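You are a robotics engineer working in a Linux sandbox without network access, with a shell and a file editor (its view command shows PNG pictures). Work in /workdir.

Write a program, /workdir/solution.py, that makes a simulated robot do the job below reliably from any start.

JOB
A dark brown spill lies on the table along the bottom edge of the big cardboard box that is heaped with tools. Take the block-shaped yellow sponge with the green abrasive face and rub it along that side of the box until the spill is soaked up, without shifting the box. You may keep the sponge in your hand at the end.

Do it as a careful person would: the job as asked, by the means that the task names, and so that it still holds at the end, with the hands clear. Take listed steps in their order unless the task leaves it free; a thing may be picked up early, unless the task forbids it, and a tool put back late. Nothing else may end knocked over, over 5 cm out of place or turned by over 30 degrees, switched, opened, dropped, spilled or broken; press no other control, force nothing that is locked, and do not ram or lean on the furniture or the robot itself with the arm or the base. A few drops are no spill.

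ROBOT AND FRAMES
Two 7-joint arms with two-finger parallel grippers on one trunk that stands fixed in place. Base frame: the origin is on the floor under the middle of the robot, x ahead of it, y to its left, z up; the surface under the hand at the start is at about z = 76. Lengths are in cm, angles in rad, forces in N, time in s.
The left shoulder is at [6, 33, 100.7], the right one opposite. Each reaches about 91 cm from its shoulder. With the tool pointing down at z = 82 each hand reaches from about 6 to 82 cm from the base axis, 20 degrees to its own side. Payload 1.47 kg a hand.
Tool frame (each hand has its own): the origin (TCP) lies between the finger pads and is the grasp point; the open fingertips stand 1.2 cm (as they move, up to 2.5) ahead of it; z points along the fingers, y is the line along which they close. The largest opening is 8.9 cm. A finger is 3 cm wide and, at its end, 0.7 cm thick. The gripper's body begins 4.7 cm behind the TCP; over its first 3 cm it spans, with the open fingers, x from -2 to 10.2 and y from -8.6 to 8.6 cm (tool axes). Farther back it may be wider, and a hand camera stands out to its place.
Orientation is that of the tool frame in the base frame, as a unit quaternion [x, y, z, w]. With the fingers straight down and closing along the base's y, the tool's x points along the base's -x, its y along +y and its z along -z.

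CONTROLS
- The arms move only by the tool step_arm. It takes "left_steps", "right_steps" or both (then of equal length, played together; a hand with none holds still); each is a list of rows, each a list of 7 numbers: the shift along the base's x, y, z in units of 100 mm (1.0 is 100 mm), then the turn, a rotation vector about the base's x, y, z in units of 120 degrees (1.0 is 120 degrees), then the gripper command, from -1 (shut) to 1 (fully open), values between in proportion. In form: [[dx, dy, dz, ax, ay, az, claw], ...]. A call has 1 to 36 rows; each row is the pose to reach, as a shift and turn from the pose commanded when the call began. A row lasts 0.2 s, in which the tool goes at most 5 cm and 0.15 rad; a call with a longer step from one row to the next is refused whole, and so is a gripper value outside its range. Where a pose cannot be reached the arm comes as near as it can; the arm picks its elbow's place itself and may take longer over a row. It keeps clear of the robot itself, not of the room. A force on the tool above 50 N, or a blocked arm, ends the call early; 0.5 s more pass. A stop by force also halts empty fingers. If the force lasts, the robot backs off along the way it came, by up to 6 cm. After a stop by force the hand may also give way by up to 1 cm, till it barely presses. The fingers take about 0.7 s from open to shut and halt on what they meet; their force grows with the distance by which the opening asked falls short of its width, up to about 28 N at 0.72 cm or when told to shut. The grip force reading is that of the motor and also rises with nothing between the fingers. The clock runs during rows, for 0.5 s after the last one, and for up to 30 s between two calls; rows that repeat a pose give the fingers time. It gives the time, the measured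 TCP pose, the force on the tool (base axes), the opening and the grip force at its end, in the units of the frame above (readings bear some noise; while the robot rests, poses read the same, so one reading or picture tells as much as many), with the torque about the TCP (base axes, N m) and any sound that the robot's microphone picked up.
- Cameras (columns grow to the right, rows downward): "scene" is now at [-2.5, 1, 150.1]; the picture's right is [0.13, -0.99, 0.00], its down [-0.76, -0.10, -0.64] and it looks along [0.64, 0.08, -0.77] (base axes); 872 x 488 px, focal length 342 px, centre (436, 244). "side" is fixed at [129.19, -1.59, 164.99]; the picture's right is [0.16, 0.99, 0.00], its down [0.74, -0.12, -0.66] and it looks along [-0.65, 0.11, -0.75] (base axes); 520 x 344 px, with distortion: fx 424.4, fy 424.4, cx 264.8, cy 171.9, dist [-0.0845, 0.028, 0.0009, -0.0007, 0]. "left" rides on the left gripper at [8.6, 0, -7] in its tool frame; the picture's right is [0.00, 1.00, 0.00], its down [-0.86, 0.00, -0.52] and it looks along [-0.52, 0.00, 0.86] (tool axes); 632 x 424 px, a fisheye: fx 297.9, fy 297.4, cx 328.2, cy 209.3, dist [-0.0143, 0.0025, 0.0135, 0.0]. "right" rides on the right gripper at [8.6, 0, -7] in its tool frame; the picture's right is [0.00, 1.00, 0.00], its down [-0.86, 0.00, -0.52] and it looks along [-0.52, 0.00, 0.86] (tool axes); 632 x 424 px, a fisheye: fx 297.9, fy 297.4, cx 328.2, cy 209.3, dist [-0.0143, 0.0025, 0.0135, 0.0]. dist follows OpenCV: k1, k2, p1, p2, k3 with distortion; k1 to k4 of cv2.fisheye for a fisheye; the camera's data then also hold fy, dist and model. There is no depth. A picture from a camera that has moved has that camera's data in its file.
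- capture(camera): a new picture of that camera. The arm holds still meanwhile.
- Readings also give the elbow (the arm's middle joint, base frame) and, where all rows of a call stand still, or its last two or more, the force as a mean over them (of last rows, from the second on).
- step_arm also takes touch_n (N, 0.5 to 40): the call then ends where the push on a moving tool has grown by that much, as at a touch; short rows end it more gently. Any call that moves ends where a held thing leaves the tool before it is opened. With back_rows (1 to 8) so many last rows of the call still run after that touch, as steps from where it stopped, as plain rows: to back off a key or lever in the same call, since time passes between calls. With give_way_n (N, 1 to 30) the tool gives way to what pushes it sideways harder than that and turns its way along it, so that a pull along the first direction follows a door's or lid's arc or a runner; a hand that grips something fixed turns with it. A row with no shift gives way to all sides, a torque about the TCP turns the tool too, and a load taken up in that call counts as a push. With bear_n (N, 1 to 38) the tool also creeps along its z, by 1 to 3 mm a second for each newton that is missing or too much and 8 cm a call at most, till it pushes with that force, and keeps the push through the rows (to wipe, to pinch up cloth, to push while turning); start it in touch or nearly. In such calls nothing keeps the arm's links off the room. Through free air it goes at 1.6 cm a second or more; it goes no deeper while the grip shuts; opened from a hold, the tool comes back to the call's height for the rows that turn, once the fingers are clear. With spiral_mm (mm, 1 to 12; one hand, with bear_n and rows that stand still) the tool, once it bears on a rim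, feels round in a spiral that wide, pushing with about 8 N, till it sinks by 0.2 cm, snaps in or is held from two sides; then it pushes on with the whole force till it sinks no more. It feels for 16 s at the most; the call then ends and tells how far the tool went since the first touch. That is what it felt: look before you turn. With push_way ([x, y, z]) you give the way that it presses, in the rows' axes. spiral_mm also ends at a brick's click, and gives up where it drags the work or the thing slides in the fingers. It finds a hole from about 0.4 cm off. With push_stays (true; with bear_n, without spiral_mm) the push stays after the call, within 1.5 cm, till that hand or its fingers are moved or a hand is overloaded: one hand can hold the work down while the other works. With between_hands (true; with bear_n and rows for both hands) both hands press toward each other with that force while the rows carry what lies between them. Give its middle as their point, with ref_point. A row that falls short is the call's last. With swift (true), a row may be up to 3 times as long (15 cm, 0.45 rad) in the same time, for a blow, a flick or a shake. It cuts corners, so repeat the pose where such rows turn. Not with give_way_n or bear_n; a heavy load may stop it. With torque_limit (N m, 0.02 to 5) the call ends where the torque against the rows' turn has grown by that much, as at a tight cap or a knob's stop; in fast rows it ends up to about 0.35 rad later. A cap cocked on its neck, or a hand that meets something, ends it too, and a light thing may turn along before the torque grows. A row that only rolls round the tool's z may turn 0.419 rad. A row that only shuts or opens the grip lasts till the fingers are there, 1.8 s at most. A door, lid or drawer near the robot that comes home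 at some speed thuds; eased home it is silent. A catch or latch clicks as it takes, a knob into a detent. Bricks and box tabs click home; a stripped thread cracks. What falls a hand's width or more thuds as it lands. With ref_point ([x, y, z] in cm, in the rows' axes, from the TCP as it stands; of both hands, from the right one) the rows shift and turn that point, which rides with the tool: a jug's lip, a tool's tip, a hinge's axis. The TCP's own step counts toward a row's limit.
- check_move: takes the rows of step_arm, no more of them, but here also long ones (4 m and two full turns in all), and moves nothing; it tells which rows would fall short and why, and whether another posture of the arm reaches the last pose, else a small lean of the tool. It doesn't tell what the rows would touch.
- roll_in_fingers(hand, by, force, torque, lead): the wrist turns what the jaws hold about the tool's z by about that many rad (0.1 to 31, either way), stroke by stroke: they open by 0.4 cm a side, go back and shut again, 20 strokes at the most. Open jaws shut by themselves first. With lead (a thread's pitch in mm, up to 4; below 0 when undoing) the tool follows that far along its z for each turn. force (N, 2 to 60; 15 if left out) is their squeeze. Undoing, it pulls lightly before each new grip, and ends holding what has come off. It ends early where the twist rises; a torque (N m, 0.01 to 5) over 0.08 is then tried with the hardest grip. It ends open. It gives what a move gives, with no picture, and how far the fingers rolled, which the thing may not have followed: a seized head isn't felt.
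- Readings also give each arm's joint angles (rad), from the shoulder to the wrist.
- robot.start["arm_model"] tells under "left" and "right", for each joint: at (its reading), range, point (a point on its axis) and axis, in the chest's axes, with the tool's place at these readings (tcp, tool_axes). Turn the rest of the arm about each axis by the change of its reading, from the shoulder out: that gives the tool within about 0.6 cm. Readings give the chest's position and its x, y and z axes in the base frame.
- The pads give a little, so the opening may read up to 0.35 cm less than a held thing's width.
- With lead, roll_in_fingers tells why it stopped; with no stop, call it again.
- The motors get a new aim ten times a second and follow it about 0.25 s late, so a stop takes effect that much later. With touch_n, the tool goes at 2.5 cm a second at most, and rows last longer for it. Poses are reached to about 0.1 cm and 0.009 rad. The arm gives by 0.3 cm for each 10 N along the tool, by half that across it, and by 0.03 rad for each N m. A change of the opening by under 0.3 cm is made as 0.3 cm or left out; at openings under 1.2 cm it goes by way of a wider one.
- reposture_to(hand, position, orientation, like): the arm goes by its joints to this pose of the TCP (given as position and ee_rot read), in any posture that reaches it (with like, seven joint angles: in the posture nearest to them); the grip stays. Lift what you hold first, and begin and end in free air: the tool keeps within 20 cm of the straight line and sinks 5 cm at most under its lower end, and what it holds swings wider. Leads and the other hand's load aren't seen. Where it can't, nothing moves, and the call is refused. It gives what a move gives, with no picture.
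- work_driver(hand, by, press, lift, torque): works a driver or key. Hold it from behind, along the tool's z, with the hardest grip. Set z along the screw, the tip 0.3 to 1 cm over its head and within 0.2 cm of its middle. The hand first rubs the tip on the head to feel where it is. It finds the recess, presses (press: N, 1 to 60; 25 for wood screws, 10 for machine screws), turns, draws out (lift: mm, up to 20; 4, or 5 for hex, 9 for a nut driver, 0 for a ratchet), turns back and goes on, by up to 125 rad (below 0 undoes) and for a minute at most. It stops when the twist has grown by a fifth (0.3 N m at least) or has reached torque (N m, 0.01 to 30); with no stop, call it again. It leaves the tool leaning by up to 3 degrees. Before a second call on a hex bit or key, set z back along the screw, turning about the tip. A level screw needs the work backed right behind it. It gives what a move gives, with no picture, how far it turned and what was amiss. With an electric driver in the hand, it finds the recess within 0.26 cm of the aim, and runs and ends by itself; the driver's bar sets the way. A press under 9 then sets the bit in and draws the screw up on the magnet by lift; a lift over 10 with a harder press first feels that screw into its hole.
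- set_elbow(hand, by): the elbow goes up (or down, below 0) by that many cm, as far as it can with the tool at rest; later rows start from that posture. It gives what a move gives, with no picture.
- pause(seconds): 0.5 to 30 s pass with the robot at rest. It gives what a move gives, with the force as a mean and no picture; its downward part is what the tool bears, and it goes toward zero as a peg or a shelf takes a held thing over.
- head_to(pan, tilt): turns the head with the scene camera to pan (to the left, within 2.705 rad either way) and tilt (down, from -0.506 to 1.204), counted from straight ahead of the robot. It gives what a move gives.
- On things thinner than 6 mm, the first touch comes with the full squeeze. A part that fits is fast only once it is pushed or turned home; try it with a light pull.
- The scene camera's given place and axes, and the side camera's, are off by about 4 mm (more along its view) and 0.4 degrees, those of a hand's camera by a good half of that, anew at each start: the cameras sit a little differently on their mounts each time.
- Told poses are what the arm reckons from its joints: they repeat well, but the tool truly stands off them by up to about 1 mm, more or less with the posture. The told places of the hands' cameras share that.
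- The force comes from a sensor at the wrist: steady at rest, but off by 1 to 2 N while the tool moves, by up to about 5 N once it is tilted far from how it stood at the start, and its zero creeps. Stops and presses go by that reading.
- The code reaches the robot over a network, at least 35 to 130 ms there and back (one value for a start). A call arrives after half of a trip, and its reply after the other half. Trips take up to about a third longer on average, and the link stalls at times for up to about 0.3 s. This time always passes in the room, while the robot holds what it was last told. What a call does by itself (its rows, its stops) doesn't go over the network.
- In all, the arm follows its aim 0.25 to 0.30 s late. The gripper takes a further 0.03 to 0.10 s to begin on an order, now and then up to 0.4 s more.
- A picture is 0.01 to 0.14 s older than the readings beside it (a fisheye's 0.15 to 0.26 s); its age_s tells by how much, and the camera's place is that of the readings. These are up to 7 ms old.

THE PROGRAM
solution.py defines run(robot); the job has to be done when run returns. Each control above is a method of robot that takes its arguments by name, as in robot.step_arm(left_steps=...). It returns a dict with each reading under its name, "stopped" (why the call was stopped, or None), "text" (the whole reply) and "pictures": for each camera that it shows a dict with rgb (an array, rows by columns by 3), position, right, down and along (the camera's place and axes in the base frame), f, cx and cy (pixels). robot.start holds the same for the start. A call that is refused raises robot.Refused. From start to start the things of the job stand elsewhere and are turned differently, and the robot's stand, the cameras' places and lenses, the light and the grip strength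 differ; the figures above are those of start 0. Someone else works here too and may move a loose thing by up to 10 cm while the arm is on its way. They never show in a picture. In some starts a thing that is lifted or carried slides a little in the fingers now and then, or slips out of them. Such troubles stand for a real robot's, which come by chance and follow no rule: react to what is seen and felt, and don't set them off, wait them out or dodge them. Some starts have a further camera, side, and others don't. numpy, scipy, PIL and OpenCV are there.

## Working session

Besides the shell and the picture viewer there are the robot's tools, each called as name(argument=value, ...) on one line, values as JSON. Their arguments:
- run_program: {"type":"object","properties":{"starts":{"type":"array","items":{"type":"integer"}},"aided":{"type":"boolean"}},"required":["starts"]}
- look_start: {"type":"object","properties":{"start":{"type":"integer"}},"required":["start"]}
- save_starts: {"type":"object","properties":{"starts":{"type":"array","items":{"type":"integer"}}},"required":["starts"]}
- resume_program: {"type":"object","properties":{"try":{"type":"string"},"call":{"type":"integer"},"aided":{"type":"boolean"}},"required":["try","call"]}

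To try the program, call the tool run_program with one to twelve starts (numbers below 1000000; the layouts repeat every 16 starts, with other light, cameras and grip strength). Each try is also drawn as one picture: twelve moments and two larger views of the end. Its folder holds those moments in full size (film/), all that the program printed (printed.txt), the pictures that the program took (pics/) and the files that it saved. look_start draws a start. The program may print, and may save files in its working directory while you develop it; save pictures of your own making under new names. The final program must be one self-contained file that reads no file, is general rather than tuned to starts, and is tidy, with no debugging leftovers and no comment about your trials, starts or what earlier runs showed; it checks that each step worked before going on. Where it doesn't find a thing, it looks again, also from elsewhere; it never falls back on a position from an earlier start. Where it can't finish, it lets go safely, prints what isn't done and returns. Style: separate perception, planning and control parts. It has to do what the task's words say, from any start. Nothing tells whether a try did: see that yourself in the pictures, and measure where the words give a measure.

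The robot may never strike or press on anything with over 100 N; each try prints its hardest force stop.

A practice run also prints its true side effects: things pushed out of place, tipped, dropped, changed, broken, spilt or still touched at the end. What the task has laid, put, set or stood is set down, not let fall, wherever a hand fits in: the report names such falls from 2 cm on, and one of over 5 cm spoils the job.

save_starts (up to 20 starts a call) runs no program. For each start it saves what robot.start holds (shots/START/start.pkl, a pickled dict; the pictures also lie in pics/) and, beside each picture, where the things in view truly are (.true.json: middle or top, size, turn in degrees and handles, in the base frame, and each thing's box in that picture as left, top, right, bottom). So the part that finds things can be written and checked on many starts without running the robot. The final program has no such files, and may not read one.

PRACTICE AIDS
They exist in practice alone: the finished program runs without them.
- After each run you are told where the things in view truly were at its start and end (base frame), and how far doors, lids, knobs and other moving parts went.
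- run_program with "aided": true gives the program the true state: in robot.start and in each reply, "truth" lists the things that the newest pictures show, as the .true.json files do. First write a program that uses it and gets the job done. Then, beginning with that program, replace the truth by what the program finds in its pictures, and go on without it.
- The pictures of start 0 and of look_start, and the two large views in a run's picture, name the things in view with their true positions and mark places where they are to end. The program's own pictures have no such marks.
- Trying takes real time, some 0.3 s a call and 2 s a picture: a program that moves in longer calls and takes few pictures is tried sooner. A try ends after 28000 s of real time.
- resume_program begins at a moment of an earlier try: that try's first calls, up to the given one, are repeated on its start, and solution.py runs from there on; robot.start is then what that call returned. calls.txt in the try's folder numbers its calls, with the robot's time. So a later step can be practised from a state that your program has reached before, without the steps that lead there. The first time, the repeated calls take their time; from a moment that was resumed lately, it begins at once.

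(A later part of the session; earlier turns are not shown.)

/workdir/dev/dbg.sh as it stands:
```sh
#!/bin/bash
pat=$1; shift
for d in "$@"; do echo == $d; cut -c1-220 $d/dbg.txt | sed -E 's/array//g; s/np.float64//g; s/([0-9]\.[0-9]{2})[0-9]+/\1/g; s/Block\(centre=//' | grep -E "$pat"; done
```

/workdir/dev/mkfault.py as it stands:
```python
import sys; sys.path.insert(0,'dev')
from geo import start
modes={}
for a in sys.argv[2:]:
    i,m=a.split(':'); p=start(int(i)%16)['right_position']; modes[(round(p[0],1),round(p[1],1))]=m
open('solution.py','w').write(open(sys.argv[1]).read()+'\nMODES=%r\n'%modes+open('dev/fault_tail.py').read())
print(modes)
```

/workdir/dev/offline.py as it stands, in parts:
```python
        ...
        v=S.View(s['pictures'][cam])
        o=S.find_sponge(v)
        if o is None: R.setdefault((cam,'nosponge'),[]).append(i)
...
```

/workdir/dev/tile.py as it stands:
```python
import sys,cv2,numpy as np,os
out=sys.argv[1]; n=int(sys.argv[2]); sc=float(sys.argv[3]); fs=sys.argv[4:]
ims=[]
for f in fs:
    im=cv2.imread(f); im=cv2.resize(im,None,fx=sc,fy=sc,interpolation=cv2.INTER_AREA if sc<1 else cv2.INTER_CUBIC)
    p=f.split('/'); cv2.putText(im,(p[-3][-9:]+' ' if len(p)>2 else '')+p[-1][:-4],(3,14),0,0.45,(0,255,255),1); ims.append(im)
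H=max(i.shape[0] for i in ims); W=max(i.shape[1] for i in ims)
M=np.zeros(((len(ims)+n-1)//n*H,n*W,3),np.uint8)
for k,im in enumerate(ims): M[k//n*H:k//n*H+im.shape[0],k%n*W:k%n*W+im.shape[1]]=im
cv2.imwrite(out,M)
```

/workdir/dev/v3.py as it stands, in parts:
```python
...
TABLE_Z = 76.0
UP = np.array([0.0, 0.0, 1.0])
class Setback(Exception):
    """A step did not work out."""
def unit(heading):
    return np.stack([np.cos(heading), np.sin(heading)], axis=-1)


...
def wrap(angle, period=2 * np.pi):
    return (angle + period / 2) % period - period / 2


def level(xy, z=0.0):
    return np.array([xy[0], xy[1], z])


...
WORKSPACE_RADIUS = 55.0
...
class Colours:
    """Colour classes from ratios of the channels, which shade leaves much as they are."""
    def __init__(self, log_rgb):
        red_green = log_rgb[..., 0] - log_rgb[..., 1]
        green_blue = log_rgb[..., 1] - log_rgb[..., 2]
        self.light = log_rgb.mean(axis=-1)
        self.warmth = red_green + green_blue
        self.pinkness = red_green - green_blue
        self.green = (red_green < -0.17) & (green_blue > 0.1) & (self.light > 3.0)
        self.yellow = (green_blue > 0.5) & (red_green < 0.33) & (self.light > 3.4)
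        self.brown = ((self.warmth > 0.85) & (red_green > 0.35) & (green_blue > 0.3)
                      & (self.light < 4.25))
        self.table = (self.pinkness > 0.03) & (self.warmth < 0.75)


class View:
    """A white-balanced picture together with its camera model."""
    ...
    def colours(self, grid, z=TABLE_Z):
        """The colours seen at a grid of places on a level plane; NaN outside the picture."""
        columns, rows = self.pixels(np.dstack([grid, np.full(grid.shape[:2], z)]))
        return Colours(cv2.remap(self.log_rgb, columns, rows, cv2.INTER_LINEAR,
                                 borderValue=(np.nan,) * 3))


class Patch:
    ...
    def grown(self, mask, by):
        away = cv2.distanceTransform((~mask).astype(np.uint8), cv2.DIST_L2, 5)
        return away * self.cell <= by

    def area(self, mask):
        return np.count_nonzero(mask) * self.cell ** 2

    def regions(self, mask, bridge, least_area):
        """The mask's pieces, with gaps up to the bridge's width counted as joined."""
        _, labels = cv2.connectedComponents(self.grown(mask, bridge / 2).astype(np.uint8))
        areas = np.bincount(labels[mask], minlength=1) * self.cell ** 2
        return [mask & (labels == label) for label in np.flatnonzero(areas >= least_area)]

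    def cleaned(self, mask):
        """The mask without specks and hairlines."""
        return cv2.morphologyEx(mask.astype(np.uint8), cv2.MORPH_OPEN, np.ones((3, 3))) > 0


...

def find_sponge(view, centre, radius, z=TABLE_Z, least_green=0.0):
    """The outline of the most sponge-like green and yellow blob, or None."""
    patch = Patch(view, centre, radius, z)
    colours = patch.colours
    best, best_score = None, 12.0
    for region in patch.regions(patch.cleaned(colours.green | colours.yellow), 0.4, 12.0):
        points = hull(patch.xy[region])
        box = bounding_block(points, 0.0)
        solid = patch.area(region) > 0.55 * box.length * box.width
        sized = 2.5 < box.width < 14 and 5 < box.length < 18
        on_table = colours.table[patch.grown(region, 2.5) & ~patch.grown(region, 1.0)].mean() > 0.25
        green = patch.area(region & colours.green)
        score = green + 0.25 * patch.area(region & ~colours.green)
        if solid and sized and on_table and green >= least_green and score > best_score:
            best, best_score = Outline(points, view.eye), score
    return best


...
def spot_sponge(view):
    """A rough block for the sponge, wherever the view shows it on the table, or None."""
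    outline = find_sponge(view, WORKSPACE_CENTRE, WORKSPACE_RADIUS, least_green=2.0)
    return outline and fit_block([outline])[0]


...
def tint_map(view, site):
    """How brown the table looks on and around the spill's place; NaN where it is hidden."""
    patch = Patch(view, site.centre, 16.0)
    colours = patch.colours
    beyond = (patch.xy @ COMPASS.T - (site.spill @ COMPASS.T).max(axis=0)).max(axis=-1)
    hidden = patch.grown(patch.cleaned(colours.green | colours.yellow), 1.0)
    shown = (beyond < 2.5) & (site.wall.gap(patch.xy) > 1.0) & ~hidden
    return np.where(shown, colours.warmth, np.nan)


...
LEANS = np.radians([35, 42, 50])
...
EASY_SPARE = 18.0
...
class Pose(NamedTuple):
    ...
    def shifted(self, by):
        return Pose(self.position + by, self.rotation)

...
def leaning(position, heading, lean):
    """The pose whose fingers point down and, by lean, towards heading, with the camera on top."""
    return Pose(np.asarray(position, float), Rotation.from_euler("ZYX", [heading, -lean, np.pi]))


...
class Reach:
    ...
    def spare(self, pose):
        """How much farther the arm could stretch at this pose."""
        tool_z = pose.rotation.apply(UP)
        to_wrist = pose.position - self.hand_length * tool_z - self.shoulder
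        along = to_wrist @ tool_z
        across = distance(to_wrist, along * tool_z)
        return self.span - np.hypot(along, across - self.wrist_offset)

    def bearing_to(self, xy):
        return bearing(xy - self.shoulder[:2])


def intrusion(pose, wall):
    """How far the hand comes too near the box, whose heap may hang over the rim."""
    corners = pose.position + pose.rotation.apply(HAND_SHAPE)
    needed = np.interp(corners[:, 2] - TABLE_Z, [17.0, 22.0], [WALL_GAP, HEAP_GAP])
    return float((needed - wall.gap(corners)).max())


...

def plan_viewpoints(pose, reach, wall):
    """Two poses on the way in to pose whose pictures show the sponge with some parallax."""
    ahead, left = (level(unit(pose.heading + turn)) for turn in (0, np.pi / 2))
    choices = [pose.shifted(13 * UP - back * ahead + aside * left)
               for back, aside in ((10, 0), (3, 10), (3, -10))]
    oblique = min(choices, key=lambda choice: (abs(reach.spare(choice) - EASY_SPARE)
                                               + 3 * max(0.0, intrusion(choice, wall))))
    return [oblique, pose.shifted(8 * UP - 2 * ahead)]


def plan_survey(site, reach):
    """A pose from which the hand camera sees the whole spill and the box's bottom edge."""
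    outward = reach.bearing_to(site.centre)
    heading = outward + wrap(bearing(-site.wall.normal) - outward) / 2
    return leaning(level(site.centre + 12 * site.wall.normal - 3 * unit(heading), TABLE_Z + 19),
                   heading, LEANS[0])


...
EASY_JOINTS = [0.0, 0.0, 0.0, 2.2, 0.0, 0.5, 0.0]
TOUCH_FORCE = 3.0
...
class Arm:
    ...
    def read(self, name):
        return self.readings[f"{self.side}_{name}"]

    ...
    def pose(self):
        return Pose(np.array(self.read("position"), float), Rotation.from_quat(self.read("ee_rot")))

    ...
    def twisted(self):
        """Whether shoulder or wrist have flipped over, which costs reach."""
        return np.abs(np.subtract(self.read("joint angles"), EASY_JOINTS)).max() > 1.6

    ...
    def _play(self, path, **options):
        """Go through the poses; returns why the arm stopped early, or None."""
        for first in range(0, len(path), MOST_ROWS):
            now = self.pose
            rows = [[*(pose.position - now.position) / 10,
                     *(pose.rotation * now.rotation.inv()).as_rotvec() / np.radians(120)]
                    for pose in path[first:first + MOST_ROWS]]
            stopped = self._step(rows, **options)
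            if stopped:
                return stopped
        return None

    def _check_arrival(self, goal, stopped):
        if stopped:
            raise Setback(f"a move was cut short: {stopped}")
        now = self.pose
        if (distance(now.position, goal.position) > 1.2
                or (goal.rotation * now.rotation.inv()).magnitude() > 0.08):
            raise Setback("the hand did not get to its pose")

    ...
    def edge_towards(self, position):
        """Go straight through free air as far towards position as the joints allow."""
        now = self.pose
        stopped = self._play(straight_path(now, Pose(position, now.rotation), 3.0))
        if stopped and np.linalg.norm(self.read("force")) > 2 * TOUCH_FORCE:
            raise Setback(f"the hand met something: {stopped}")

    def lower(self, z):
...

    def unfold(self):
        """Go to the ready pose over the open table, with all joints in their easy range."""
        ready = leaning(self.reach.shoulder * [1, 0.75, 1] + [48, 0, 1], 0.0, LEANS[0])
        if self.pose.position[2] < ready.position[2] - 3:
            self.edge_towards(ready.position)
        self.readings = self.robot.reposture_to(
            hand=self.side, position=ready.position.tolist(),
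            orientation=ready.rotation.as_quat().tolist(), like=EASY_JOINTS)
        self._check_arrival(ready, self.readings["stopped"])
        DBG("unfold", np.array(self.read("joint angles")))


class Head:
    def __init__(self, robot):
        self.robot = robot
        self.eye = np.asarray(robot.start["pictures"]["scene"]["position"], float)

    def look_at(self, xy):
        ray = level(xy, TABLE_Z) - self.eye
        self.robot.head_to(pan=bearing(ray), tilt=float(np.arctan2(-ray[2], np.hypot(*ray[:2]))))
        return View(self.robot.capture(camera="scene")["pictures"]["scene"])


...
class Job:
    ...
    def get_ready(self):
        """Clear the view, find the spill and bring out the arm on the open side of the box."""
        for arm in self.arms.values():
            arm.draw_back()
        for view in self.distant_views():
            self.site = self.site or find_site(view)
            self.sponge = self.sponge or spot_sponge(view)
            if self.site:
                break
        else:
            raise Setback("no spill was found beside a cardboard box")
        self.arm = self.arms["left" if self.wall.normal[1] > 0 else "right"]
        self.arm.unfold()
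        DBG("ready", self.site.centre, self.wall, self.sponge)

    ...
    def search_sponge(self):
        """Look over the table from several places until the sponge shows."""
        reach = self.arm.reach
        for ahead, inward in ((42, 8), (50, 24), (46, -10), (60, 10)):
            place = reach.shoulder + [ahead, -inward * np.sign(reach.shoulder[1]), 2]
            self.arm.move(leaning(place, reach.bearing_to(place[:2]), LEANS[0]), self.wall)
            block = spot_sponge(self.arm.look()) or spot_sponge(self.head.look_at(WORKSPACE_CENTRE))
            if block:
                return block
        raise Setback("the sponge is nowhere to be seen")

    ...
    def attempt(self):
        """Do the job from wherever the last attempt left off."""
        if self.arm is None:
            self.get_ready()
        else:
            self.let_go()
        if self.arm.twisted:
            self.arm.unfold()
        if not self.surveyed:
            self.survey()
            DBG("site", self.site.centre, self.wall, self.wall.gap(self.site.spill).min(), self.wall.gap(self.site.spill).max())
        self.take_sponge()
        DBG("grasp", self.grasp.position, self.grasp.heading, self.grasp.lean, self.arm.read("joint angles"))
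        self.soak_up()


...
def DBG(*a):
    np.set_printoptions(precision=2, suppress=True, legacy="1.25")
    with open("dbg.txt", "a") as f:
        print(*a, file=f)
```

View /workdir/dev/t.png

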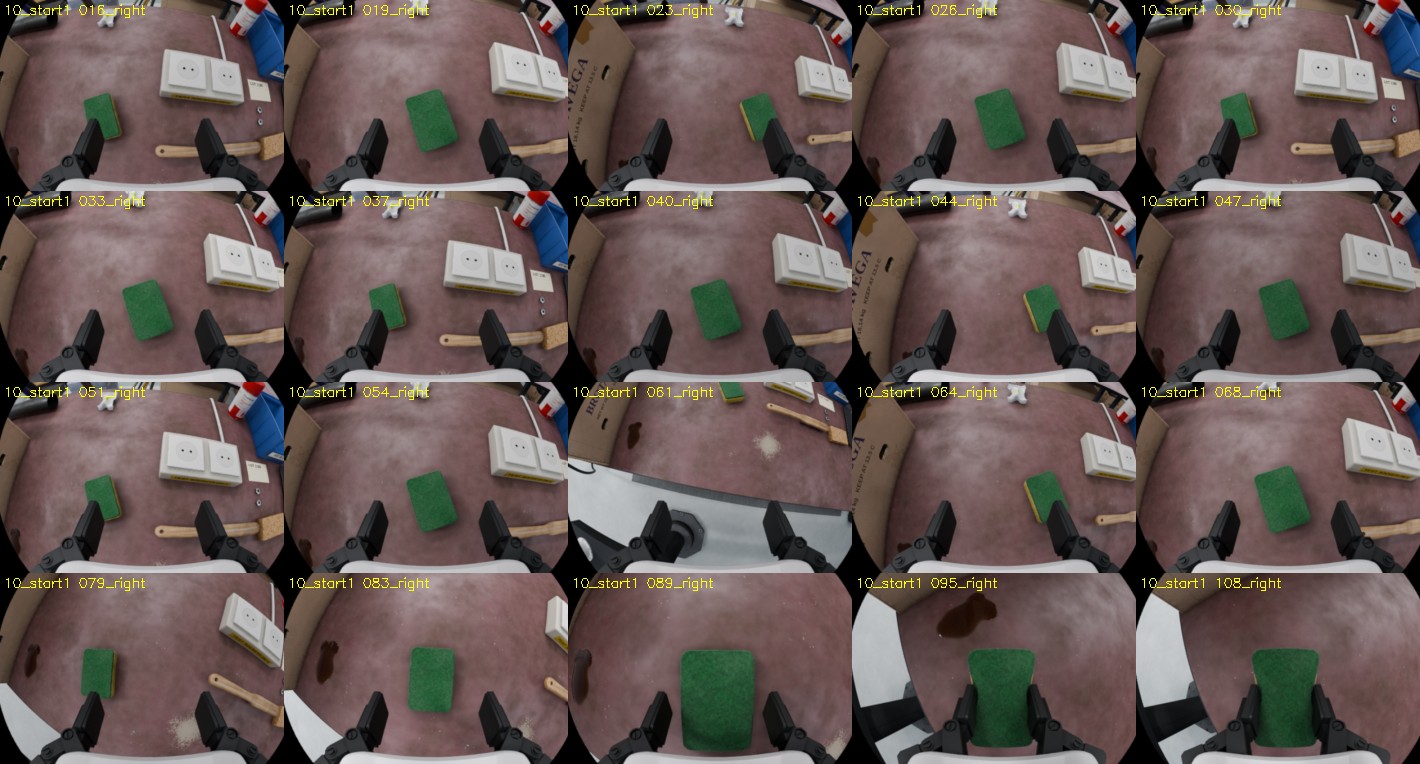

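```bash
cd /workdir; python3 - <<'EOF'
p='dev/v3.py'; s=open(p).read()
def rep(a,b):
    global s
    assert s.count(a)==1,(s.count(a),a)
    s=s.replace(a,b)
i=s.index('def plan_viewpoints('); j=s.index('def plan_survey(')
s=s[:i]+'''def plan_viewpoints(pose, reach, wall):
    """Two poses on the way in to pose that show the sponge with parallax, clear of the fingers."""
    def backed_off(heading):
        turned = leaning(pose.position, heading, pose.lean)
        return turned.shifted(-16 * turned.rotation.apply(UP))

    def effort(choice):
        return (abs(reach.spare(choice) - EASY_SPARE) + 3 * max(0.0, intrusion(choice, wall))
                + 6 * abs(wrap(choice.heading - pose.heading)))

    headings = [pose.heading, *reach.bearing_to(pose.position[:2]) + np.linspace(-1.2, 1.2, 5)]
    return [min(map(backed_off, headings), key=effort),
            pose.shifted(level(-2 * unit(pose.heading), 8))]


'''+s[j:]
rep('((42, 8), (50, 24), (46, -10), (60, 10))','((56, 10), (58, 26), (54, -8), (66, 10))')
rep('best, best_score = None, 12.0','best, best_score = None, 8.0')
open(p,'w').write(s)
EOF
cp dev/v3.py solution.py; sed -i 's/o=S.find_sponge(v)/o=S.find_sponge(v,S.WORKSPACE_CENTRE,S.WORKSPACE_RADIUS,least_green=2.0)/' dev/offline.py; python3 dev/offline.py; python3 dev/mkfault.py dev/v3.py 0:flip80 2:flip110 5:none 14:lost 1:drag && python3 -c "import solution"
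```

```text
('left', 'badsponge') [(21, 3.1), (25, 4.0), (49, 4.4), (53, 4.2)]
('left', 'nosite') [1, 4, 6, 7, 9, 11, 12, 13, 17, 22, 23, 24, 25, 27, 28, 29, 35, 38, 39, 40, 41, 44, 45, 51, 52, 54]
('left', 'nosponge') [1, 7, 9, 20, 33, 36, 38, 39, 43, 54]
('left', 'site') 30 [-2.4  -0.92 -0.52 -0.68  4.5   5.  ] [-0.02 -0.42 -0.09 -0.15  9.    5.75] [0.6  0.08 0.27 0.26 9.75 6.25]
('left', 'sp') 42 [  0.16 -21.88   4.82   2.2    0.65   0.05] [ 0.86 -0.19  8.92  5.96  2.81  0.09] [ 2.5   3.53 12.32  7.92  5.39  0.61]
('right', 'nosite') [0, 3, 16, 18, 20, 26, 32, 36, 42, 43, 47, 48, 53]
('right', 'nosponge') [23]
('right', 'site') 43 [-1.52 -2.67 -1.   -1.2   5.75  1.75] [-0.02 -0.55 -0.21 -0.26  8.75  5.  ] [0.73 0.83 1.11 0.49 9.75 6.25]
('right', 'sp') 55 [ 0.09 -7.89  4.07  3.08 -0.    0.03] [ 0.4  -0.34  9.05  5.9   2.87  0.07] [ 2.74  7.56 13.97  6.36  4.99  0.37]
('scene', 'nosite') [1, 15, 29, 31, 33, 43, 53]
('scene', 'site') 49 [-1.77 -1.67 -1.2  -0.81  3.75  4.25] [-0.02 -0.3   0.07 -0.05  7.    5.25] [2.85 0.83 1.35 0.7  9.5  5.5 ]
('scene', 'sp') 56 [ 0.09 -3.57  7.32  5.39  0.27  0.04] [ 0.71 -0.63  9.06  5.94  2.79  0.08] [ 2.39  3.03 11.98  7.13  4.18  0.16]
0.09017198284467061
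{(47.8, -30.7): 'flip80', (43.8, -26.5): 'flip110', (41.8, -19.8): 'none', (40.2, -22.8): 'lost', (47.4, -29.3): 'drag'}
```

run_program(starts=[0,2,5,14,1])

```text
start 0: the program ran to its end; ended at 197 s after 189 calls; force stops 0; side effects: sponge tipped; picture: runs/011_start0/film.png
truly, at the start (base frame, cm): sponge middle [69.6, -25.0, 77.6]; banana box middle [75.1, 39.9, 88.0], turned -90.0 degrees; rack strap pack middle [57.6, 26.7, 95.4], turned -90.0 degrees; wall plug box middle [58.8, 29.0, 90.1], turned -89.0 degrees; curtain ring bag middle [55.3, 35.9, 96.6], turned -91.0 degrees; tube spanner middle [64.3, 30.9, 95.9], turned -88.0 degrees; tube patch box middle [61.5, 34.4, 94.9], turned -92.0 degrees; nail box middle [58.8, 29.4, 81.3], turned -89.0 degrees; eye bolt middle [61.0, 40.1, 96.4], turned -82.0 degrees; pulley block middle [56.7, 43.8, 92.7], turned -90.0 degrees; drill plug middle [68.6, 34.8, 91.4], turned -100.0 degrees; rubber sheet roll middle [72.1, 27.2, 86.1], turned -86.0 degrees; torn carton middle [65.2, 39.8, 94.3], turned -87.0 degrees; tack box middle [69.8, 34.5, 83.1], turned -89.0 degrees; hex key wallet middle [68.6, 43.6, 95.5], turned -98.0 degrees; drill chuck middle [75.2, 34.1, 89.5], turned to 0.0 degrees (shut 0.0, open 360.0)
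truly, at the end (base frame, cm): sponge middle [59.3, 3.3, 77.6]; banana box middle [75.1, 39.9, 88.0], turned -90.0 degrees; curtain ring bag middle [55.3, 35.9, 96.6], turned -91.0 degrees; rack strap pack middle [57.6, 26.7, 95.4], turned -90.0 degrees; pulley block middle [56.7, 43.8, 92.7], turned -90.0 degrees; wall plug box middle [58.8, 29.0, 90.1], turned -89.0 degrees; tube patch box middle [61.5, 34.4, 94.9], turned -92.0 degrees; eye bolt middle [61.0, 40.1, 96.4], turned -82.0 degrees; wire brush middle [78.5, -44.0, 78.0], turned -88.0 degrees; sander start button middle [60.0, 50.0, 100.5], slid to -0.0 (shut 0.0, open 0.3); tube spanner middle [64.3, 30.9, 95.9], turned -88.0 degrees; nail box middle [58.8, 29.4, 81.3], turned -89.0 degrees; torn carton middle [65.2, 39.8, 94.3], turned -87.0 degrees; orbital sander middle [63.1, 52.8, 95.4], turned -90.0 degrees; drill plug middle [68.6, 34.8, 91.4], turned -100.0 degrees; hex key wallet middle [68.6, 43.6, 95.5], turned -98.0 degrees
truly, parts that move: drill chuck turns from 0 (shut) to 360 (open) degrees: 0 at the start, 0 to 0 on the way, 0 at the end; sander start button slides from 0 (shut) to 3 (open) mm: -0 at the start, -0 to -0 on the way, -0 at the end
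mode flip80
Setback: the sponge is not in the fingers.
Setback: the sponge is nowhere to be seen.
Setback: the sponge is nowhere to be seen.
Setback: the sponge is nowhere to be seen.
Setback: the sponge is nowhere to be seen.
Setback: the sponge is nowhere to be seen.
Setback: the sponge is nowhere to be seen.
Setback: the sponge is nowhere to be seen.
Not done: the spill is not known to be soaked up.

start 2: the program ran to its end; ended at 109 s after 52 calls; force stops 0; side effects: none; picture: runs/011_start2/film.png
truly, at the start (base frame, cm): sponge middle [58.7, -32.0, 77.6]; banana box middle [70.1, 39.9, 88.0], turned -90.0 degrees; rack strap pack middle [52.6, 26.7, 95.4], turned -90.0 degrees; wall plug box middle [53.8, 29.0, 90.1], turned -89.0 degrees; curtain ring bag middle [50.3, 35.9, 96.6], turned -91.0 degrees; tube spanner middle [59.3, 30.9, 95.9], turned -88.0 degrees; tube patch box middle [56.5, 34.4, 94.9], turned -92.0 degrees; nail box middle [53.8, 29.4, 81.3], turned -89.0 degrees; eye bolt middle [56.0, 40.1, 96.4], turned -82.0 degrees; rubber sheet roll middle [67.1, 27.2, 86.1], turned -86.0 degrees; drill plug middle [63.6, 34.8, 91.4], turned -100.0 degrees; pulley block middle [51.7, 43.8, 92.7], turned -90.0 degrees; torn carton middle [60.2, 39.8, 94.3], turned -87.0 degrees; tack box middle [64.8, 34.5, 83.1], turned -89.0 degrees; drill chuck middle [70.2, 34.1, 89.5], turned to 0.0 degrees (shut 0.0, open 360.0); hex key wallet middle [63.6, 43.6, 95.5], turned -98.0 degrees
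truly, at the end (base frame, cm): sponge middle [57.6, -0.8, 81.6]; banana box middle [70.1, 39.9, 88.0], turned -90.0 degrees; curtain ring bag middle [50.3, 35.9, 96.6], turned -91.0 degrees; rack strap pack middle [52.6, 26.7, 95.4], turned -90.0 degrees; tube patch box middle [56.5, 34.4, 94.9], turned -92.0 degrees; wall plug box middle [53.8, 29.0, 90.1], turned -89.0 degrees; pulley block middle [51.7, 43.8, 92.7], turned -90.0 degrees; eye bolt middle [56.0, 40.1, 96.4], turned -82.0 degrees; rubber sheet roll middle [67.1, 27.2, 86.1], turned -86.0 degrees; nail box middle [53.8, 29.4, 81.3], turned -89.0 degrees; tube spanner middle [59.3, 30.9, 95.9], turned -88.0 degrees; sander start button middle [55.0, 50.0, 100.5], slid to -0.0 (shut 0.0, open 0.3); torn carton middle [60.2, 39.8, 94.3], turned -87.0 degrees; tack box middle [64.8, 34.5, 83.1], turned -89.0 degrees; drill plug middle [63.6, 34.8, 91.4], turned -100.0 degrees; hex key wallet middle [63.6, 43.6, 95.5], turned -98.0 degrees
truly, parts that move: drill chuck turns from 0 (shut) to 360 (open) degrees: 0 at the start, 0 to 0 on the way, 0 at the end; sander start button slides from 0 (shut) to 3 (open) mm: -0 at the start, -0 to -0 on the way, -0 at the end
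mode flip110
Done: the spill is soaked up; the sponge stays in the hand, clear of the box.

start 5: the program ran to its end; ended at 98 s after 46 calls; force stops 0; side effects: none; picture: runs/011_start5/film.png
truly, at the start (base frame, cm): sponge middle [53.5, -26.2, 77.6]; banana box middle [75.1, 44.9, 88.0], turned -90.0 degrees; rack strap pack middle [57.6, 31.7, 95.4], turned -90.0 degrees; wall plug box middle [58.8, 34.0, 90.1], turned -89.0 degrees; curtain ring bag middle [55.3, 40.9, 96.6], turned -91.0 degrees; tube spanner middle [64.3, 35.9, 95.9], turned -88.0 degrees; tube patch box middle [61.5, 39.4, 94.9], turned -92.0 degrees; nail box middle [58.8, 34.4, 81.3], turned -89.0 degrees; eye bolt middle [61.0, 45.1, 96.4], turned -82.0 degrees; rubber sheet roll middle [72.1, 32.2, 86.1], turned -86.0 degrees; pulley block middle [56.7, 48.8, 92.7], turned -90.0 degrees; torn carton middle [65.2, 44.8, 94.3], turned -87.0 degrees; tack box middle [69.8, 39.5, 83.1], turned -89.0 degrees; drill chuck middle [75.2, 39.1, 89.5], turned to 0.0 degrees (shut 0.0, open 360.0); staple box middle [62.1, 46.6, 83.0], turned -90.0 degrees; hex key wallet middle [68.6, 48.6, 95.5], turned -98.0 degrees
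truly, at the end (base frame, cm): sponge middle [62.3, 4.8, 81.8]; banana box middle [75.1, 44.9, 88.0], turned -90.0 degrees; curtain ring bag middle [55.3, 40.9, 96.6], turned -91.0 degrees; rack strap pack middle [57.6, 31.7, 95.4], turned -90.0 degrees; rubber sheet roll middle [72.1, 32.2, 86.1], turned -86.0 degrees; nail box middle [58.8, 34.4, 81.3], turned -89.0 degrees; wall plug box middle [58.8, 34.0, 90.1], turned -89.0 degrees; tube spanner middle [64.3, 35.9, 95.9], turned -88.0 degrees; tube patch box middle [61.5, 39.4, 94.9], turned -92.0 degrees; pulley block middle [56.7, 48.8, 92.7], turned -90.0 degrees; eye bolt middle [61.0, 45.1, 96.4], turned -82.0 degrees; tack box middle [69.8, 39.5, 83.1], turned -89.0 degrees; drill chuck middle [75.2, 39.1, 89.5], turned to 0.0 degrees (shut 0.0, open 360.0); sander start button middle [60.0, 55.0, 100.5], slid to -0.0 (shut 0.0, open 0.3); steel rod middle [91.6, 29.5, 99.1], turned -6.0 degrees; drill cord middle [82.4, 36.6, 96.1]
truly, parts that move: drill chuck turns from 0 (shut) to 360 (open) degrees: 0 at the start, 0 to 0 on the way, 0 at the end; sander start button slides from 0 (shut) to 3 (open) mm: -0 at the start, -0 to -0 on the way, -0 at the end
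mode none
Done: the spill is soaked up; the sponge stays in the hand, clear of the box.

start 14: the program ran to its end; ended at 96 s after 49 calls; force stops 0; side effects: none; picture: runs/011_start14/film.png
truly, at the start (base frame, cm): sponge middle [53.0, -31.8, 77.6]; banana box middle [70.1, 44.9, 88.0], turned -90.0 degrees; rack strap pack middle [52.6, 31.7, 95.4], turned -90.0 degrees; wall plug box middle [53.8, 34.0, 90.1], turned -89.0 degrees; tube spanner middle [59.3, 35.9, 95.9], turned -88.0 degrees; curtain ring bag middle [50.3, 40.9, 96.6], turned -91.0 degrees; tube patch box middle [56.5, 39.4, 94.9], turned -92.0 degrees; nail box middle [53.8, 34.4, 81.3], turned -89.0 degrees; rubber sheet roll middle [67.1, 32.2, 86.1], turned -86.0 degrees; drill plug middle [63.6, 39.8, 91.4], turned -100.0 degrees; eye bolt middle [56.0, 45.1, 96.4], turned -82.0 degrees; torn carton middle [60.2, 44.8, 94.3], turned -87.0 degrees; pulley block middle [51.7, 48.8, 92.7], turned -90.0 degrees; tack box middle [64.8, 39.5, 83.1], turned -89.0 degrees; drill chuck middle [70.2, 39.1, 89.5], turned to 0.0 degrees (shut 0.0, open 360.0); staple box middle [57.1, 46.6, 83.0], turned -90.0 degrees
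truly, at the end (base frame, cm): sponge middle [57.6, 4.2, 81.7]; banana box middle [70.1, 44.9, 88.0], turned -90.0 degrees; rack strap pack middle [52.6, 31.7, 95.4], turned -90.0 degrees; curtain ring bag middle [50.3, 40.9, 96.6], turned -91.0 degrees; wall plug box middle [53.8, 34.0, 90.1], turned -89.0 degrees; rubber sheet roll middle [67.1, 32.2, 86.1], turned -86.0 degrees; tube patch box middle [56.5, 39.4, 94.9], turned -92.0 degrees; nail box middle [53.8, 34.4, 81.3], turned -89.0 degrees; eye bolt middle [56.0, 45.1, 96.4], turned -82.0 degrees; pulley block middle [51.7, 48.8, 92.7], turned -90.0 degrees; tube spanner middle [59.3, 35.9, 95.9], turned -88.0 degrees; sander start button middle [55.0, 55.0, 100.5], slid to -0.0 (shut 0.0, open 0.3); tack box middle [64.8, 39.5, 83.1], turned -89.0 degrees; torn carton middle [60.2, 44.8, 94.3], turned -87.0 degrees; drill plug middle [63.6, 39.8, 91.4], turned -100.0 degrees; drill chuck middle [70.2, 39.1, 89.5], turned to 0.0 degrees (shut 0.0, open 360.0)
truly, parts that move: drill chuck turns from 0 (shut) to 360 (open) degrees: 0 at the start, 0 to 0 on the way, 0 at the end; sander start button slides from 0 (shut) to 3 (open) mm: -0 at the start, -0 to -0 on the way, -0 at the end
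mode lost
Done: the spill is soaked up; the sponge stays in the hand, clear of the box.

start 1: the program ran to its end; ended at 109 s after 58 calls; force stops 0; side effects: none; picture: runs/011_start1/film.png
truly, at the start (base frame, cm): sponge middle [83.0, -23.2, 77.6]; banana box middle [75.1, 34.9, 88.0], turned -90.0 degrees; rack strap pack middle [57.6, 21.7, 95.4], turned -90.0 degrees; curtain ring bag middle [55.3, 30.9, 96.6], turned -91.0 degrees; wall plug box middle [58.8, 24.0, 90.1], turned -89.0 degrees; tube patch box middle [61.5, 29.4, 94.9], turned -92.0 degrees; tube spanner middle [64.3, 25.9, 95.9], turned -88.0 degrees; eye bolt middle [61.0, 35.1, 96.4], turned -82.0 degrees; pulley block middle [56.7, 38.8, 92.7], turned -90.0 degrees; nail box middle [58.8, 24.4, 81.3], turned -89.0 degrees; torn carton middle [65.2, 34.8, 94.3], turned -87.0 degrees; drill plug middle [68.6, 29.8, 91.4], turned -100.0 degrees; sander start button middle [60.0, 45.0, 100.5], slid to -0.0 (shut 0.0, open 0.3); rubber sheet roll middle [72.1, 22.2, 86.1], turned -86.0 degrees; staple box middle [62.1, 36.6, 83.0], turned -90.0 degrees; hex key wallet middle [68.6, 38.6, 95.5], turned -98.0 degrees
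truly, at the end (base frame, cm): sponge middle [62.6, -5.8, 81.6]; banana box middle [75.1, 34.9, 88.0], turned -90.0 degrees; curtain ring bag middle [55.3, 30.9, 96.6], turned -91.0 degrees; rubber sheet roll middle [72.1, 22.2, 86.1], turned -86.0 degrees; rack strap pack middle [57.6, 21.7, 95.4], turned -90.0 degrees; pulley block middle [56.7, 38.8, 92.7], turned -90.0 degrees; nail box middle [58.8, 24.4, 81.3], turned -89.0 degrees; wall plug box middle [58.8, 24.0, 90.1], turned -89.0 degrees; eye bolt middle [61.0, 35.1, 96.4], turned -82.0 degrees; tube patch box middle [61.5, 29.4, 94.9], turned -92.0 degrees; sander start button middle [60.0, 45.0, 100.5], slid to -0.0 (shut 0.0, open 0.3); tube spanner middle [64.3, 25.9, 95.9], turned -88.0 degrees; tack box middle [69.8, 29.5, 83.1], turned -89.0 degrees; drill plug middle [68.6, 29.8, 91.4], turned -100.0 degrees; drill chuck middle [75.2, 29.1, 89.5], turned to 0.0 degrees (shut 0.0, open 360.0); torn carton middle [65.2, 34.8, 94.3], turned -87.0 degrees
truly, parts that move: sander start button slides from 0 (shut) to 3 (open) mm: -0 at the start, -0 to -0 on the way, -0 at the end; drill chuck turns from 0 (shut) to 360 (open) degrees: 0 at the start, 0 to 0 on the way, 0 at the end
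mode drag
Done: the spill is soaked up; the sponge stays in the hand, clear of the box.
```

```bash
cd /workdir; dev/dbg.sh 'block|empty|tint|^grasp|unfold|seat|lookout' runs/011_start{2,5,14,1}; ls runs/011_start0/pics/*.png | head -24 | xargs -n1 basename | tr '\n' ' '; python3 dev/tile.py dev/t.png 3 0.6 $(ls runs/011_start0/pics/*_right.png | sed -n 6,8p) $(ls runs/011_start0/pics/*_scene.png | sed -n 3p) $(ls runs/011_start2/pics/*_right.png | sed -n 6,7p)
```

```text
== runs/011_start2
unfold [ 0.05 -0.33  0.14  2.48 -0.16  0.4   0.32]
block ([ 58.89, -32.18]), heading=1.25, length=9.20, width=6.26, height=2.90) 0.04
seat [-0.02  0.14] -0.00 9.3 6.32
grasp [ 58.73 -32.65  79.64] 1.25 0.61 [0.18, 0.42, -0.41, 2.04, 1.03, 0.94, -2.18]
lookout [ 0.47  0.4   0.06  2.05  1.06  0.35 -1.56] 4.83 4.1
seat [0.42 0.2 ] 0.00 9.06 6.0
lookout [ 0.19  0.42  0.36  2.07  0.87  0.27 -1.45] 4.8 4.6
seat [0.45 0.19] -0.00 9.06 5.82
tint 0.84
lookout [-0.04  0.46  0.6   2.1   0.64  0.2  -1.29] 4.8 4.0
seat [0.42 0.22] -0.00 9.08 5.74
tint 0.01
== runs/011_start5
unfold [ 0.05 -0.33  0.14  2.47 -0.18  0.4   0.34]
block ([ 53.47, -26.31]), heading=3.42, length=9.25, width=6.22, height=3.94) 0.06
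seat [0.   0.14] 0.00 9.38 6.48
grasp [ 52.99 -26.45  79.64] 0.28 0.61 [0.27, 0.18, -0.00, 2.35, 2.17, 0.00, -2.19]
lookout [ 0.42  0.58  0.15  1.79  0.79  0.36 -1.3 ] 4.75 4.5
seat [0.24 0.27] 0.00 8.99 5.78
lookout [ 0.26  0.6   0.33  1.81  0.58  0.3  -1.17] 4.75 4.2
seat [0.23 0.27] -0.00 9.04 5.78
tint 0.81
lookout [ 0.13  0.63  0.47  1.83  0.37  0.27 -1.01] 4.75 4.5
seat [0.26 0.27] 0.00 9.06 5.78
tint 0.01
== runs/011_start14
unfold [ 0.06 -0.33  0.13  2.47 -0.19  0.4   0.34]
block ([ 53.16, -32.04]), heading=4.18, length=9.20, width=6.25, height=2.85) 0.04
seat [-0.05 -0.03] 0.00 9.38 6.39
grasp [ 52.91 -32.47  79.64] 1.04 0.61 [0.49, 0.23, -0.67, 2.35, 1.21, 0.76, -2.18]
lookout [ 0.94  0.5  -0.38  1.94  1.24  0.47 -1.55] 4.87 3.8
seat [0.41 0.14] 0.00 9.08 6.03
lookout [ 0.65  0.46 -0.05  1.95  1.08  0.36 -1.49] 4.83 4.7
seat [0.31 0.16] 0.00 9.11 5.78
tint 0.86
lookout [ 0.39  0.47  0.23  1.98  0.89  0.27 -1.38] 4.83 4.5
seat [0.31 0.22] -0.00 9.1 5.82
tint 0.02
== runs/011_start1
unfold [ 0.06 -0.33  0.13  2.48 -0.18  0.39  0.34]
block ([ 82.96, -23.52]), heading=0.44, length=9.17, width=6.20, height=2.98) 0.06
block ([ 69.33, -15.57]), heading=0.41, length=9.06, width=6.18, height=3.22) 0.04
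seat [0.02 0.04] 0.00 9.21 6.28
grasp [ 68.87 -15.76  79.64] 0.41 0.61 [0.37, 0.56, -0.02, 1.92, 1.00, 0.06, -1.04]
lookout [ 0.24  0.46  0.16  1.95  0.91  0.43 -1.55] 4.77 4.1
seat [0.34 0.24] -0.00 8.82 5.64
lookout [ 0.01  0.49  0.4   1.97  0.74  0.36 -1.46] 4.68 4.5
seat [0.31 0.29] -0.00 8.78 5.56
tint 1.07
lookout [-0.14  0.52  0.56  1.98  0.57  0.33 -1.35] 4.68 4.3
seat [0.37 0.29] -0.00 8.78 5.61
tint 0.02
000_left.png 000_right.png 000_scene.png 000_side.png 007_scene.png 012_right.png 015_right.png 019_right.png 025_right.png 043_right.png 047_right.png 049_scene.png 052_right.png 054_scene.png 057_right.png 060_scene.png 063_right.png 065_scene.png 070_right.png 073_scene.png 076_right.png 078_scene.png 081_right.png 084_scene.png 
```

View /workdir/dev/t.png

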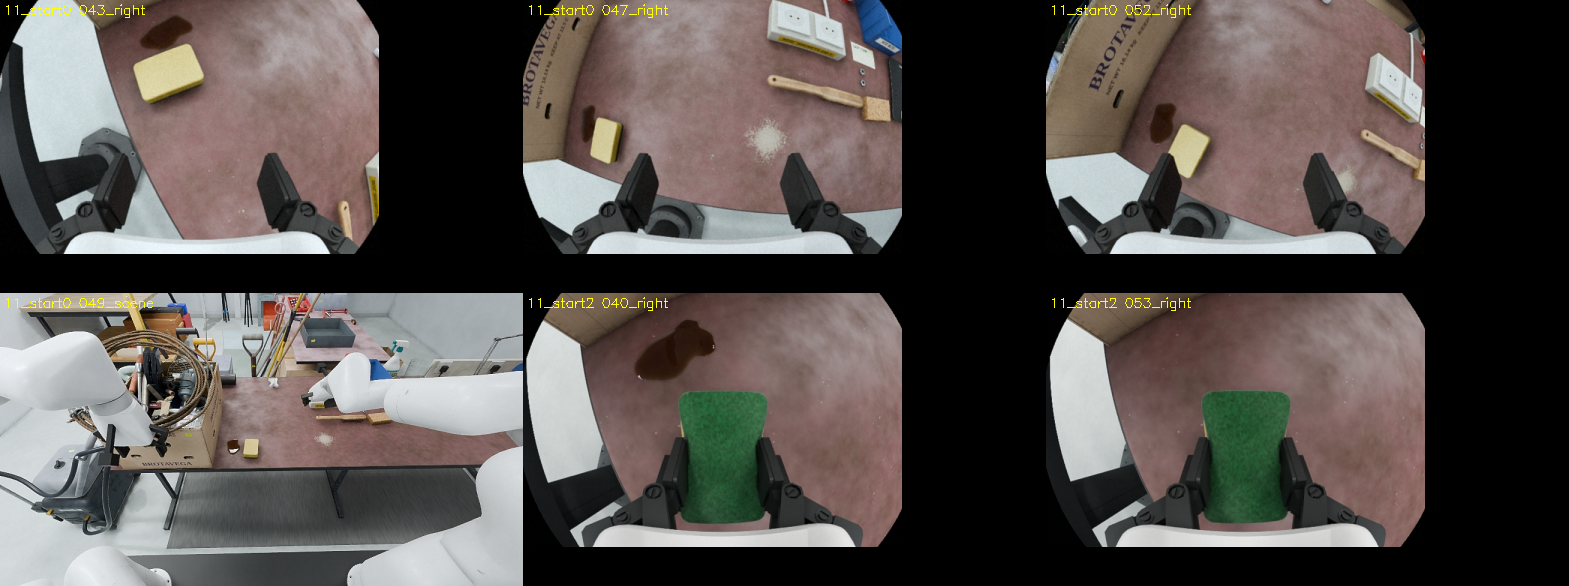

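```bash
cd /workdir; cat > dev/ld.py <<'EOF'
import json,cv2,numpy as np,sys
sys.path[:0]=['/workdir/dev']
def load(f):
    p=json.load(open(f[:-4]+'.json')); p['rgb']=cv2.imread(f)[...,::-1].copy(); return p
EOF
python3 - <<'EOF'
import sys; sys.path[:0]=['dev']
from ld import *
import v3 as S
np.set_printoptions(precision=2,suppress=True)
def at(f,pts):
    p=load(f); v=S.View(p)
    for n,(x,y) in pts.items():
        l=v.log_rgb[y-1:y+2,x-1:x+2].mean((0,1)); print(f[-14:],n,'rg %.2f gb %.2f light %.2f'%(l[0]-l[1],l[1]-l[2],l.mean()),p['rgb'][y,x])
d='runs/011_start0/pics/'
print(load(d+'043_right.png').keys())
at(d+'043_right.png',{'top':(280,120),'top2':(245,110),'side':(295,155),'table':(400,150)})
at(d+'047_right.png',{'top':(136,235),'side':(157,240),'handle':(500,155),'brushhead':(590,180),'powder':(405,232),'note':(566,90),'label':(470,76),'box':(40,150)})
at(d+'052_right.png',{'top':(238,250)})
at(d+'049_scene.png',{'top':(419,258),'powder':(540,243),'handle':(560,208)})
EOF
```

```text
dict_keys(['position', 'right', 'down', 'along', 'f', 'cx', 'cy', 'fy', 'dist', 'model', 'age_s', 'rgb'])
/043_right.png top rg 0.09 gb 0.28 light 5.29 [215 209 157]
/043_right.png top2 rg 0.10 gb 0.28 light 5.28 [217 208 157]
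/043_right.png side rg 0.13 gb 0.70 light 3.88 [57 53 25]
/043_right.png table rg 0.19 gb 0.06 light 4.94 [150 132 125]
/047_right.png top rg 0.09 gb 0.26 light 5.26 [213 203 157]
/047_right.png side rg 0.25 gb 1.15 light 3.82 [85 70 24]
/047_right.png handle rg 0.15 gb 0.16 light 5.11 [183 165 144]
/047_right.png brushhead rg 0.19 gb 0.23 light 5.14 [202 179 144]
/047_right.png powder rg 0.04 gb 0.07 light 5.24 [184 187 176]
/047_right.png note rg 0.02 gb 0.05 light 5.39 [212 220 212]
/047_right.png label rg 0.26 gb 2.35 light 3.68 [97 77  2]
/047_right.png box rg 0.19 gb 0.21 light 4.76 [136 120  99]
/052_right.png top rg 0.08 gb 0.25 light 5.25 [206 199 155]
/049_scene.png top rg 0.08 gb 0.26 light 5.24 [211 198 152]
/049_scene.png powder rg 0.05 gb 0.07 light 5.23 [189 182 173]
/049_scene.png handle rg 0.22 gb 0.29 light 4.84 [172 144 111]
```

```bash
cd /workdir; cat > dev/pale.py <<'EOF'
import sys,glob; sys.path[:0]=['dev']
from ld import *
import v3 as S
fs=sorted(glob.glob('runs/009*/pics/01[1-9]_right.png'))+sorted(glob.glob('runs/01[01]*/pics/01[1-9]_right.png'))+sorted(glob.glob('runs/009*/pics/007_scene.png'))
sel=['runs/011_start0/pics/043_right.png','runs/011_start0/pics/047_right.png','runs/011_start0/pics/049_scene.png','runs/011_start0/pics/057_right.png']
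def mask(v):
    l=v.log_rgb; rg=l[...,0]-l[...,1]; gb=l[...,1]-l[...,2]; c=S.Colours(l)
    return (rg-gb<-0.12)&(gb>0.19)&(rg>-0.17)&(c.light>np.median(c.light[c.table])+0.1), c
sc=[]
for f in fs:
    m,c=mask(S.View(load(f))); sc.append(((m&~c.yellow).sum(),f))
sc.sort(reverse=True); print(sc[:10],len(sc))
ims=[]
for f in sel+[f for _,f in sc[:8]]:
    p=load(f); m,c=mask(S.View(p)); im=p['rgb'][...,::-1].copy(); im[m]=(255,0,255); im[c.yellow]=(0,255,255); ims.append(cv2.resize(im,(380,254)))
cv2.imwrite('dev/t.png',np.vstack([np.hstack(ims[i:i+4]) for i in (0,4,8)]))
EOF
python3 dev/pale.py
```

```text
[(np.int64(1873), 'runs/009_start104/pics/007_scene.png'), (np.int64(1872), 'runs/009_start110/pics/007_scene.png'), (np.int64(1599), 'runs/009_start107/pics/007_scene.png'), (np.int64(1418), 'runs/009_start109/pics/007_scene.png'), (np.int64(1259), 'runs/009_start101/pics/007_scene.png'), (np.int64(1172), 'runs/009_start111/pics/007_scene.png'), (np.int64(1086), 'runs/009_start116/pics/007_scene.png'), (np.int64(1031), 'runs/009_start106/pics/007_scene.png'), (np.int64(343), 'runs/010_start8/pics/012_right.png'), (np.int64(328), 'runs/009_start104/pics/011_right.png')] 69
```

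View /workdir/dev/t.png

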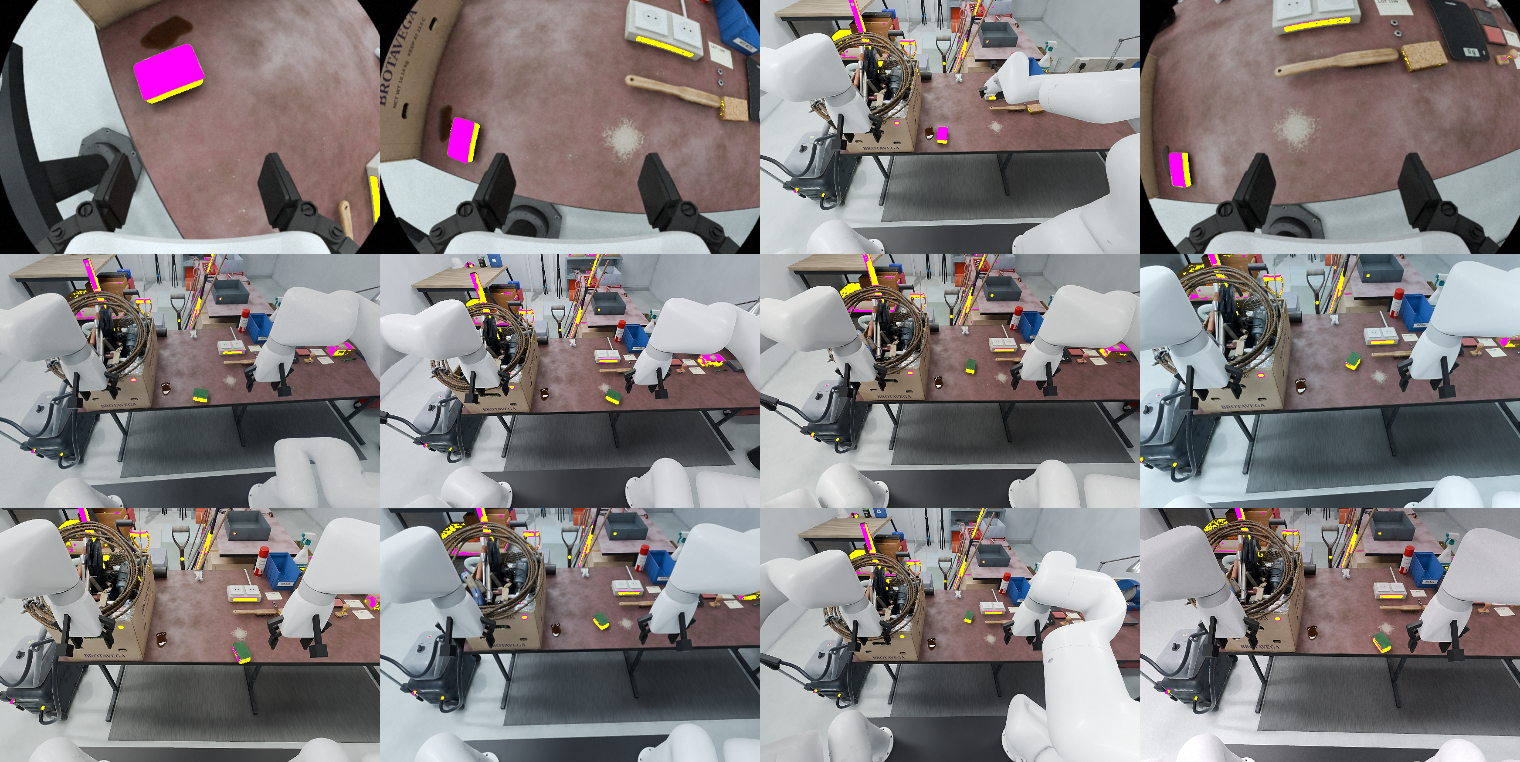

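```bash
cd /workdir; python3 - <<'EOF'
p='dev/v3.py'; s=open(p).read()
def rep(a,b):
    global s
    assert s.count(a)==1,(s.count(a),a)
    s=s.replace(a,b)
rep('''        self.yellow = (green_blue > 0.5) & (red_green < 0.33) & (self.light > 3.4)
''','''        shaded_foam = (green_blue > 0.5) & (red_green < 0.33) & (self.light > 3.4)
        lit_foam = (self.pinkness < -0.12) & (green_blue > 0.19) & (self.light > 4.9)
        self.sponge_top = self.green | lit_foam
        self.sponge = self.sponge_top | shaded_foam
''')
rep('''def find_sponge(view, centre, radius, z=TABLE_Z, least_green=0.0):''','''def find_sponge(view, centre, radius, z=TABLE_Z):''')
rep('''patch.regions(patch.cleaned(colours.green | colours.yellow), 0.4, 12.0)''','''patch.regions(patch.cleaned(colours.sponge), 0.4, 12.0)''')
rep('''        green = patch.area(region & colours.green)
        score = green + 0.25 * patch.area(region & ~colours.green)
        if solid and sized and on_table and green >= least_green and score > best_score:
''','''        topped = patch.area(region & colours.sponge_top) > 5
        score = patch.area(region) + 3 * patch.area(region & colours.green)
        if solid and sized and on_table and topped and score > best_score:
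''')
rep('best, best_score = None, 8.0','best, best_score = None, 25.0')
rep(', WORKSPACE_RADIUS, least_green=2.0)',', WORKSPACE_RADIUS)')
rep('patch.grown(patch.cleaned(colours.green | colours.yellow), 1.0)','patch.grown(patch.cleaned(colours.sponge), 1.0)')
rep('''        return np.abs(np.subtract(self.read("joint angles"), EASY_JOINTS)).max() > 1.6''',
    '''        return np.abs(self.read("joint angles")[0:5:2]).max() > 1.6''')
rep('''        if stopped and np.linalg.norm(self.read("force")) > 2 * TOUCH_FORCE:
            raise Setback(f"the hand met something: {stopped}")
''','''        if stopped:
            raise Setback(f"a move was cut short: {stopped}")
''')
i=s.index('    def unfold(self):'); j=s.index('class Head:')
s=s[:i]+'''    def _reposture(self, goal):
        self.readings = self.robot.reposture_to(
            hand=self.side, position=goal.position.tolist(),
            orientation=goal.rotation.as_quat().tolist(), like=EASY_JOINTS)
        self._check_arrival(goal, self.readings["stopped"])
        DBG("unfold", np.array(self.read("joint angles")))

    def unfold(self):
        """Go to the ready pose over the open table, with all joints in their easy range."""
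        ready = leaning(self.reach.shoulder * [1, 0.75, 1] + [48, 0, 1], 0.0, LEANS[0])
        if self.pose.position[2] < ready.position[2] - 3:
            self.edge_towards(ready.position)
        try:
            self._reposture(ready)
        except self.robot.Refused as r:
            DBG("REFUSED", r)
            self.edge_towards(ready.position + 6 * UP)
            self._reposture(ready)


'''+s[j:]
rep('''        self.arm.unfold()
        DBG("ready"''','''        DBG("ready"''')
rep('''        if self.arm.twisted:
            self.arm.unfold()
        if not self.surveyed:''','''        self.arm.unfold()
        if not self.surveyed:''')
rep('"""Clear the view, find the spill and bring out the arm on the open side of the box."""','"""Clear the view, find the spill and choose the arm on the open side of the box."""')
open(p,'w').write(s)
EOF
cp dev/v3.py solution.py; sed -i 's/,least_green=2.0//' dev/offline.py; python3 dev/offline.py | grep -E "sp'|sponge"; python3 dev/mkfault.py dev/v3.py 0:flip80 3:flip55 12:flip-65 && python3 -c "import solution"
```

```text
('left', 'badsponge') [(21, 3.1), (25, 4.0), (49, 4.4), (53, 4.2)]
('left', 'nosponge') [1, 7, 9, 20, 33, 36, 38, 39, 43, 54]
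('left', 'sp') 42 [  0.16 -21.88   4.82   2.2    0.8    0.05] [ 0.78 -0.01  8.93  6.01  2.74  0.09] [ 2.43  3.53 12.18  7.92  5.39  0.61]
('right', 'nosponge') [23]
('right', 'sp') 55 [ 0.09 -7.89  4.07  3.08 -0.    0.03] [ 0.39 -0.24  9.06  5.94  2.86  0.07] [ 2.74  7.56 13.97  6.48  4.99  0.37]
('scene', 'sp') 56 [ 0.09 -2.62  7.32  5.39  0.27  0.04] [ 0.69 -0.6   9.06  5.95  2.78  0.08] [ 2.39  3.03 11.98  7.13  4.18  0.13]
{(47.8, -30.7): 'flip80', (55.8, -26.9): 'flip55', (42.6, -18.1): 'flip-65'}
```

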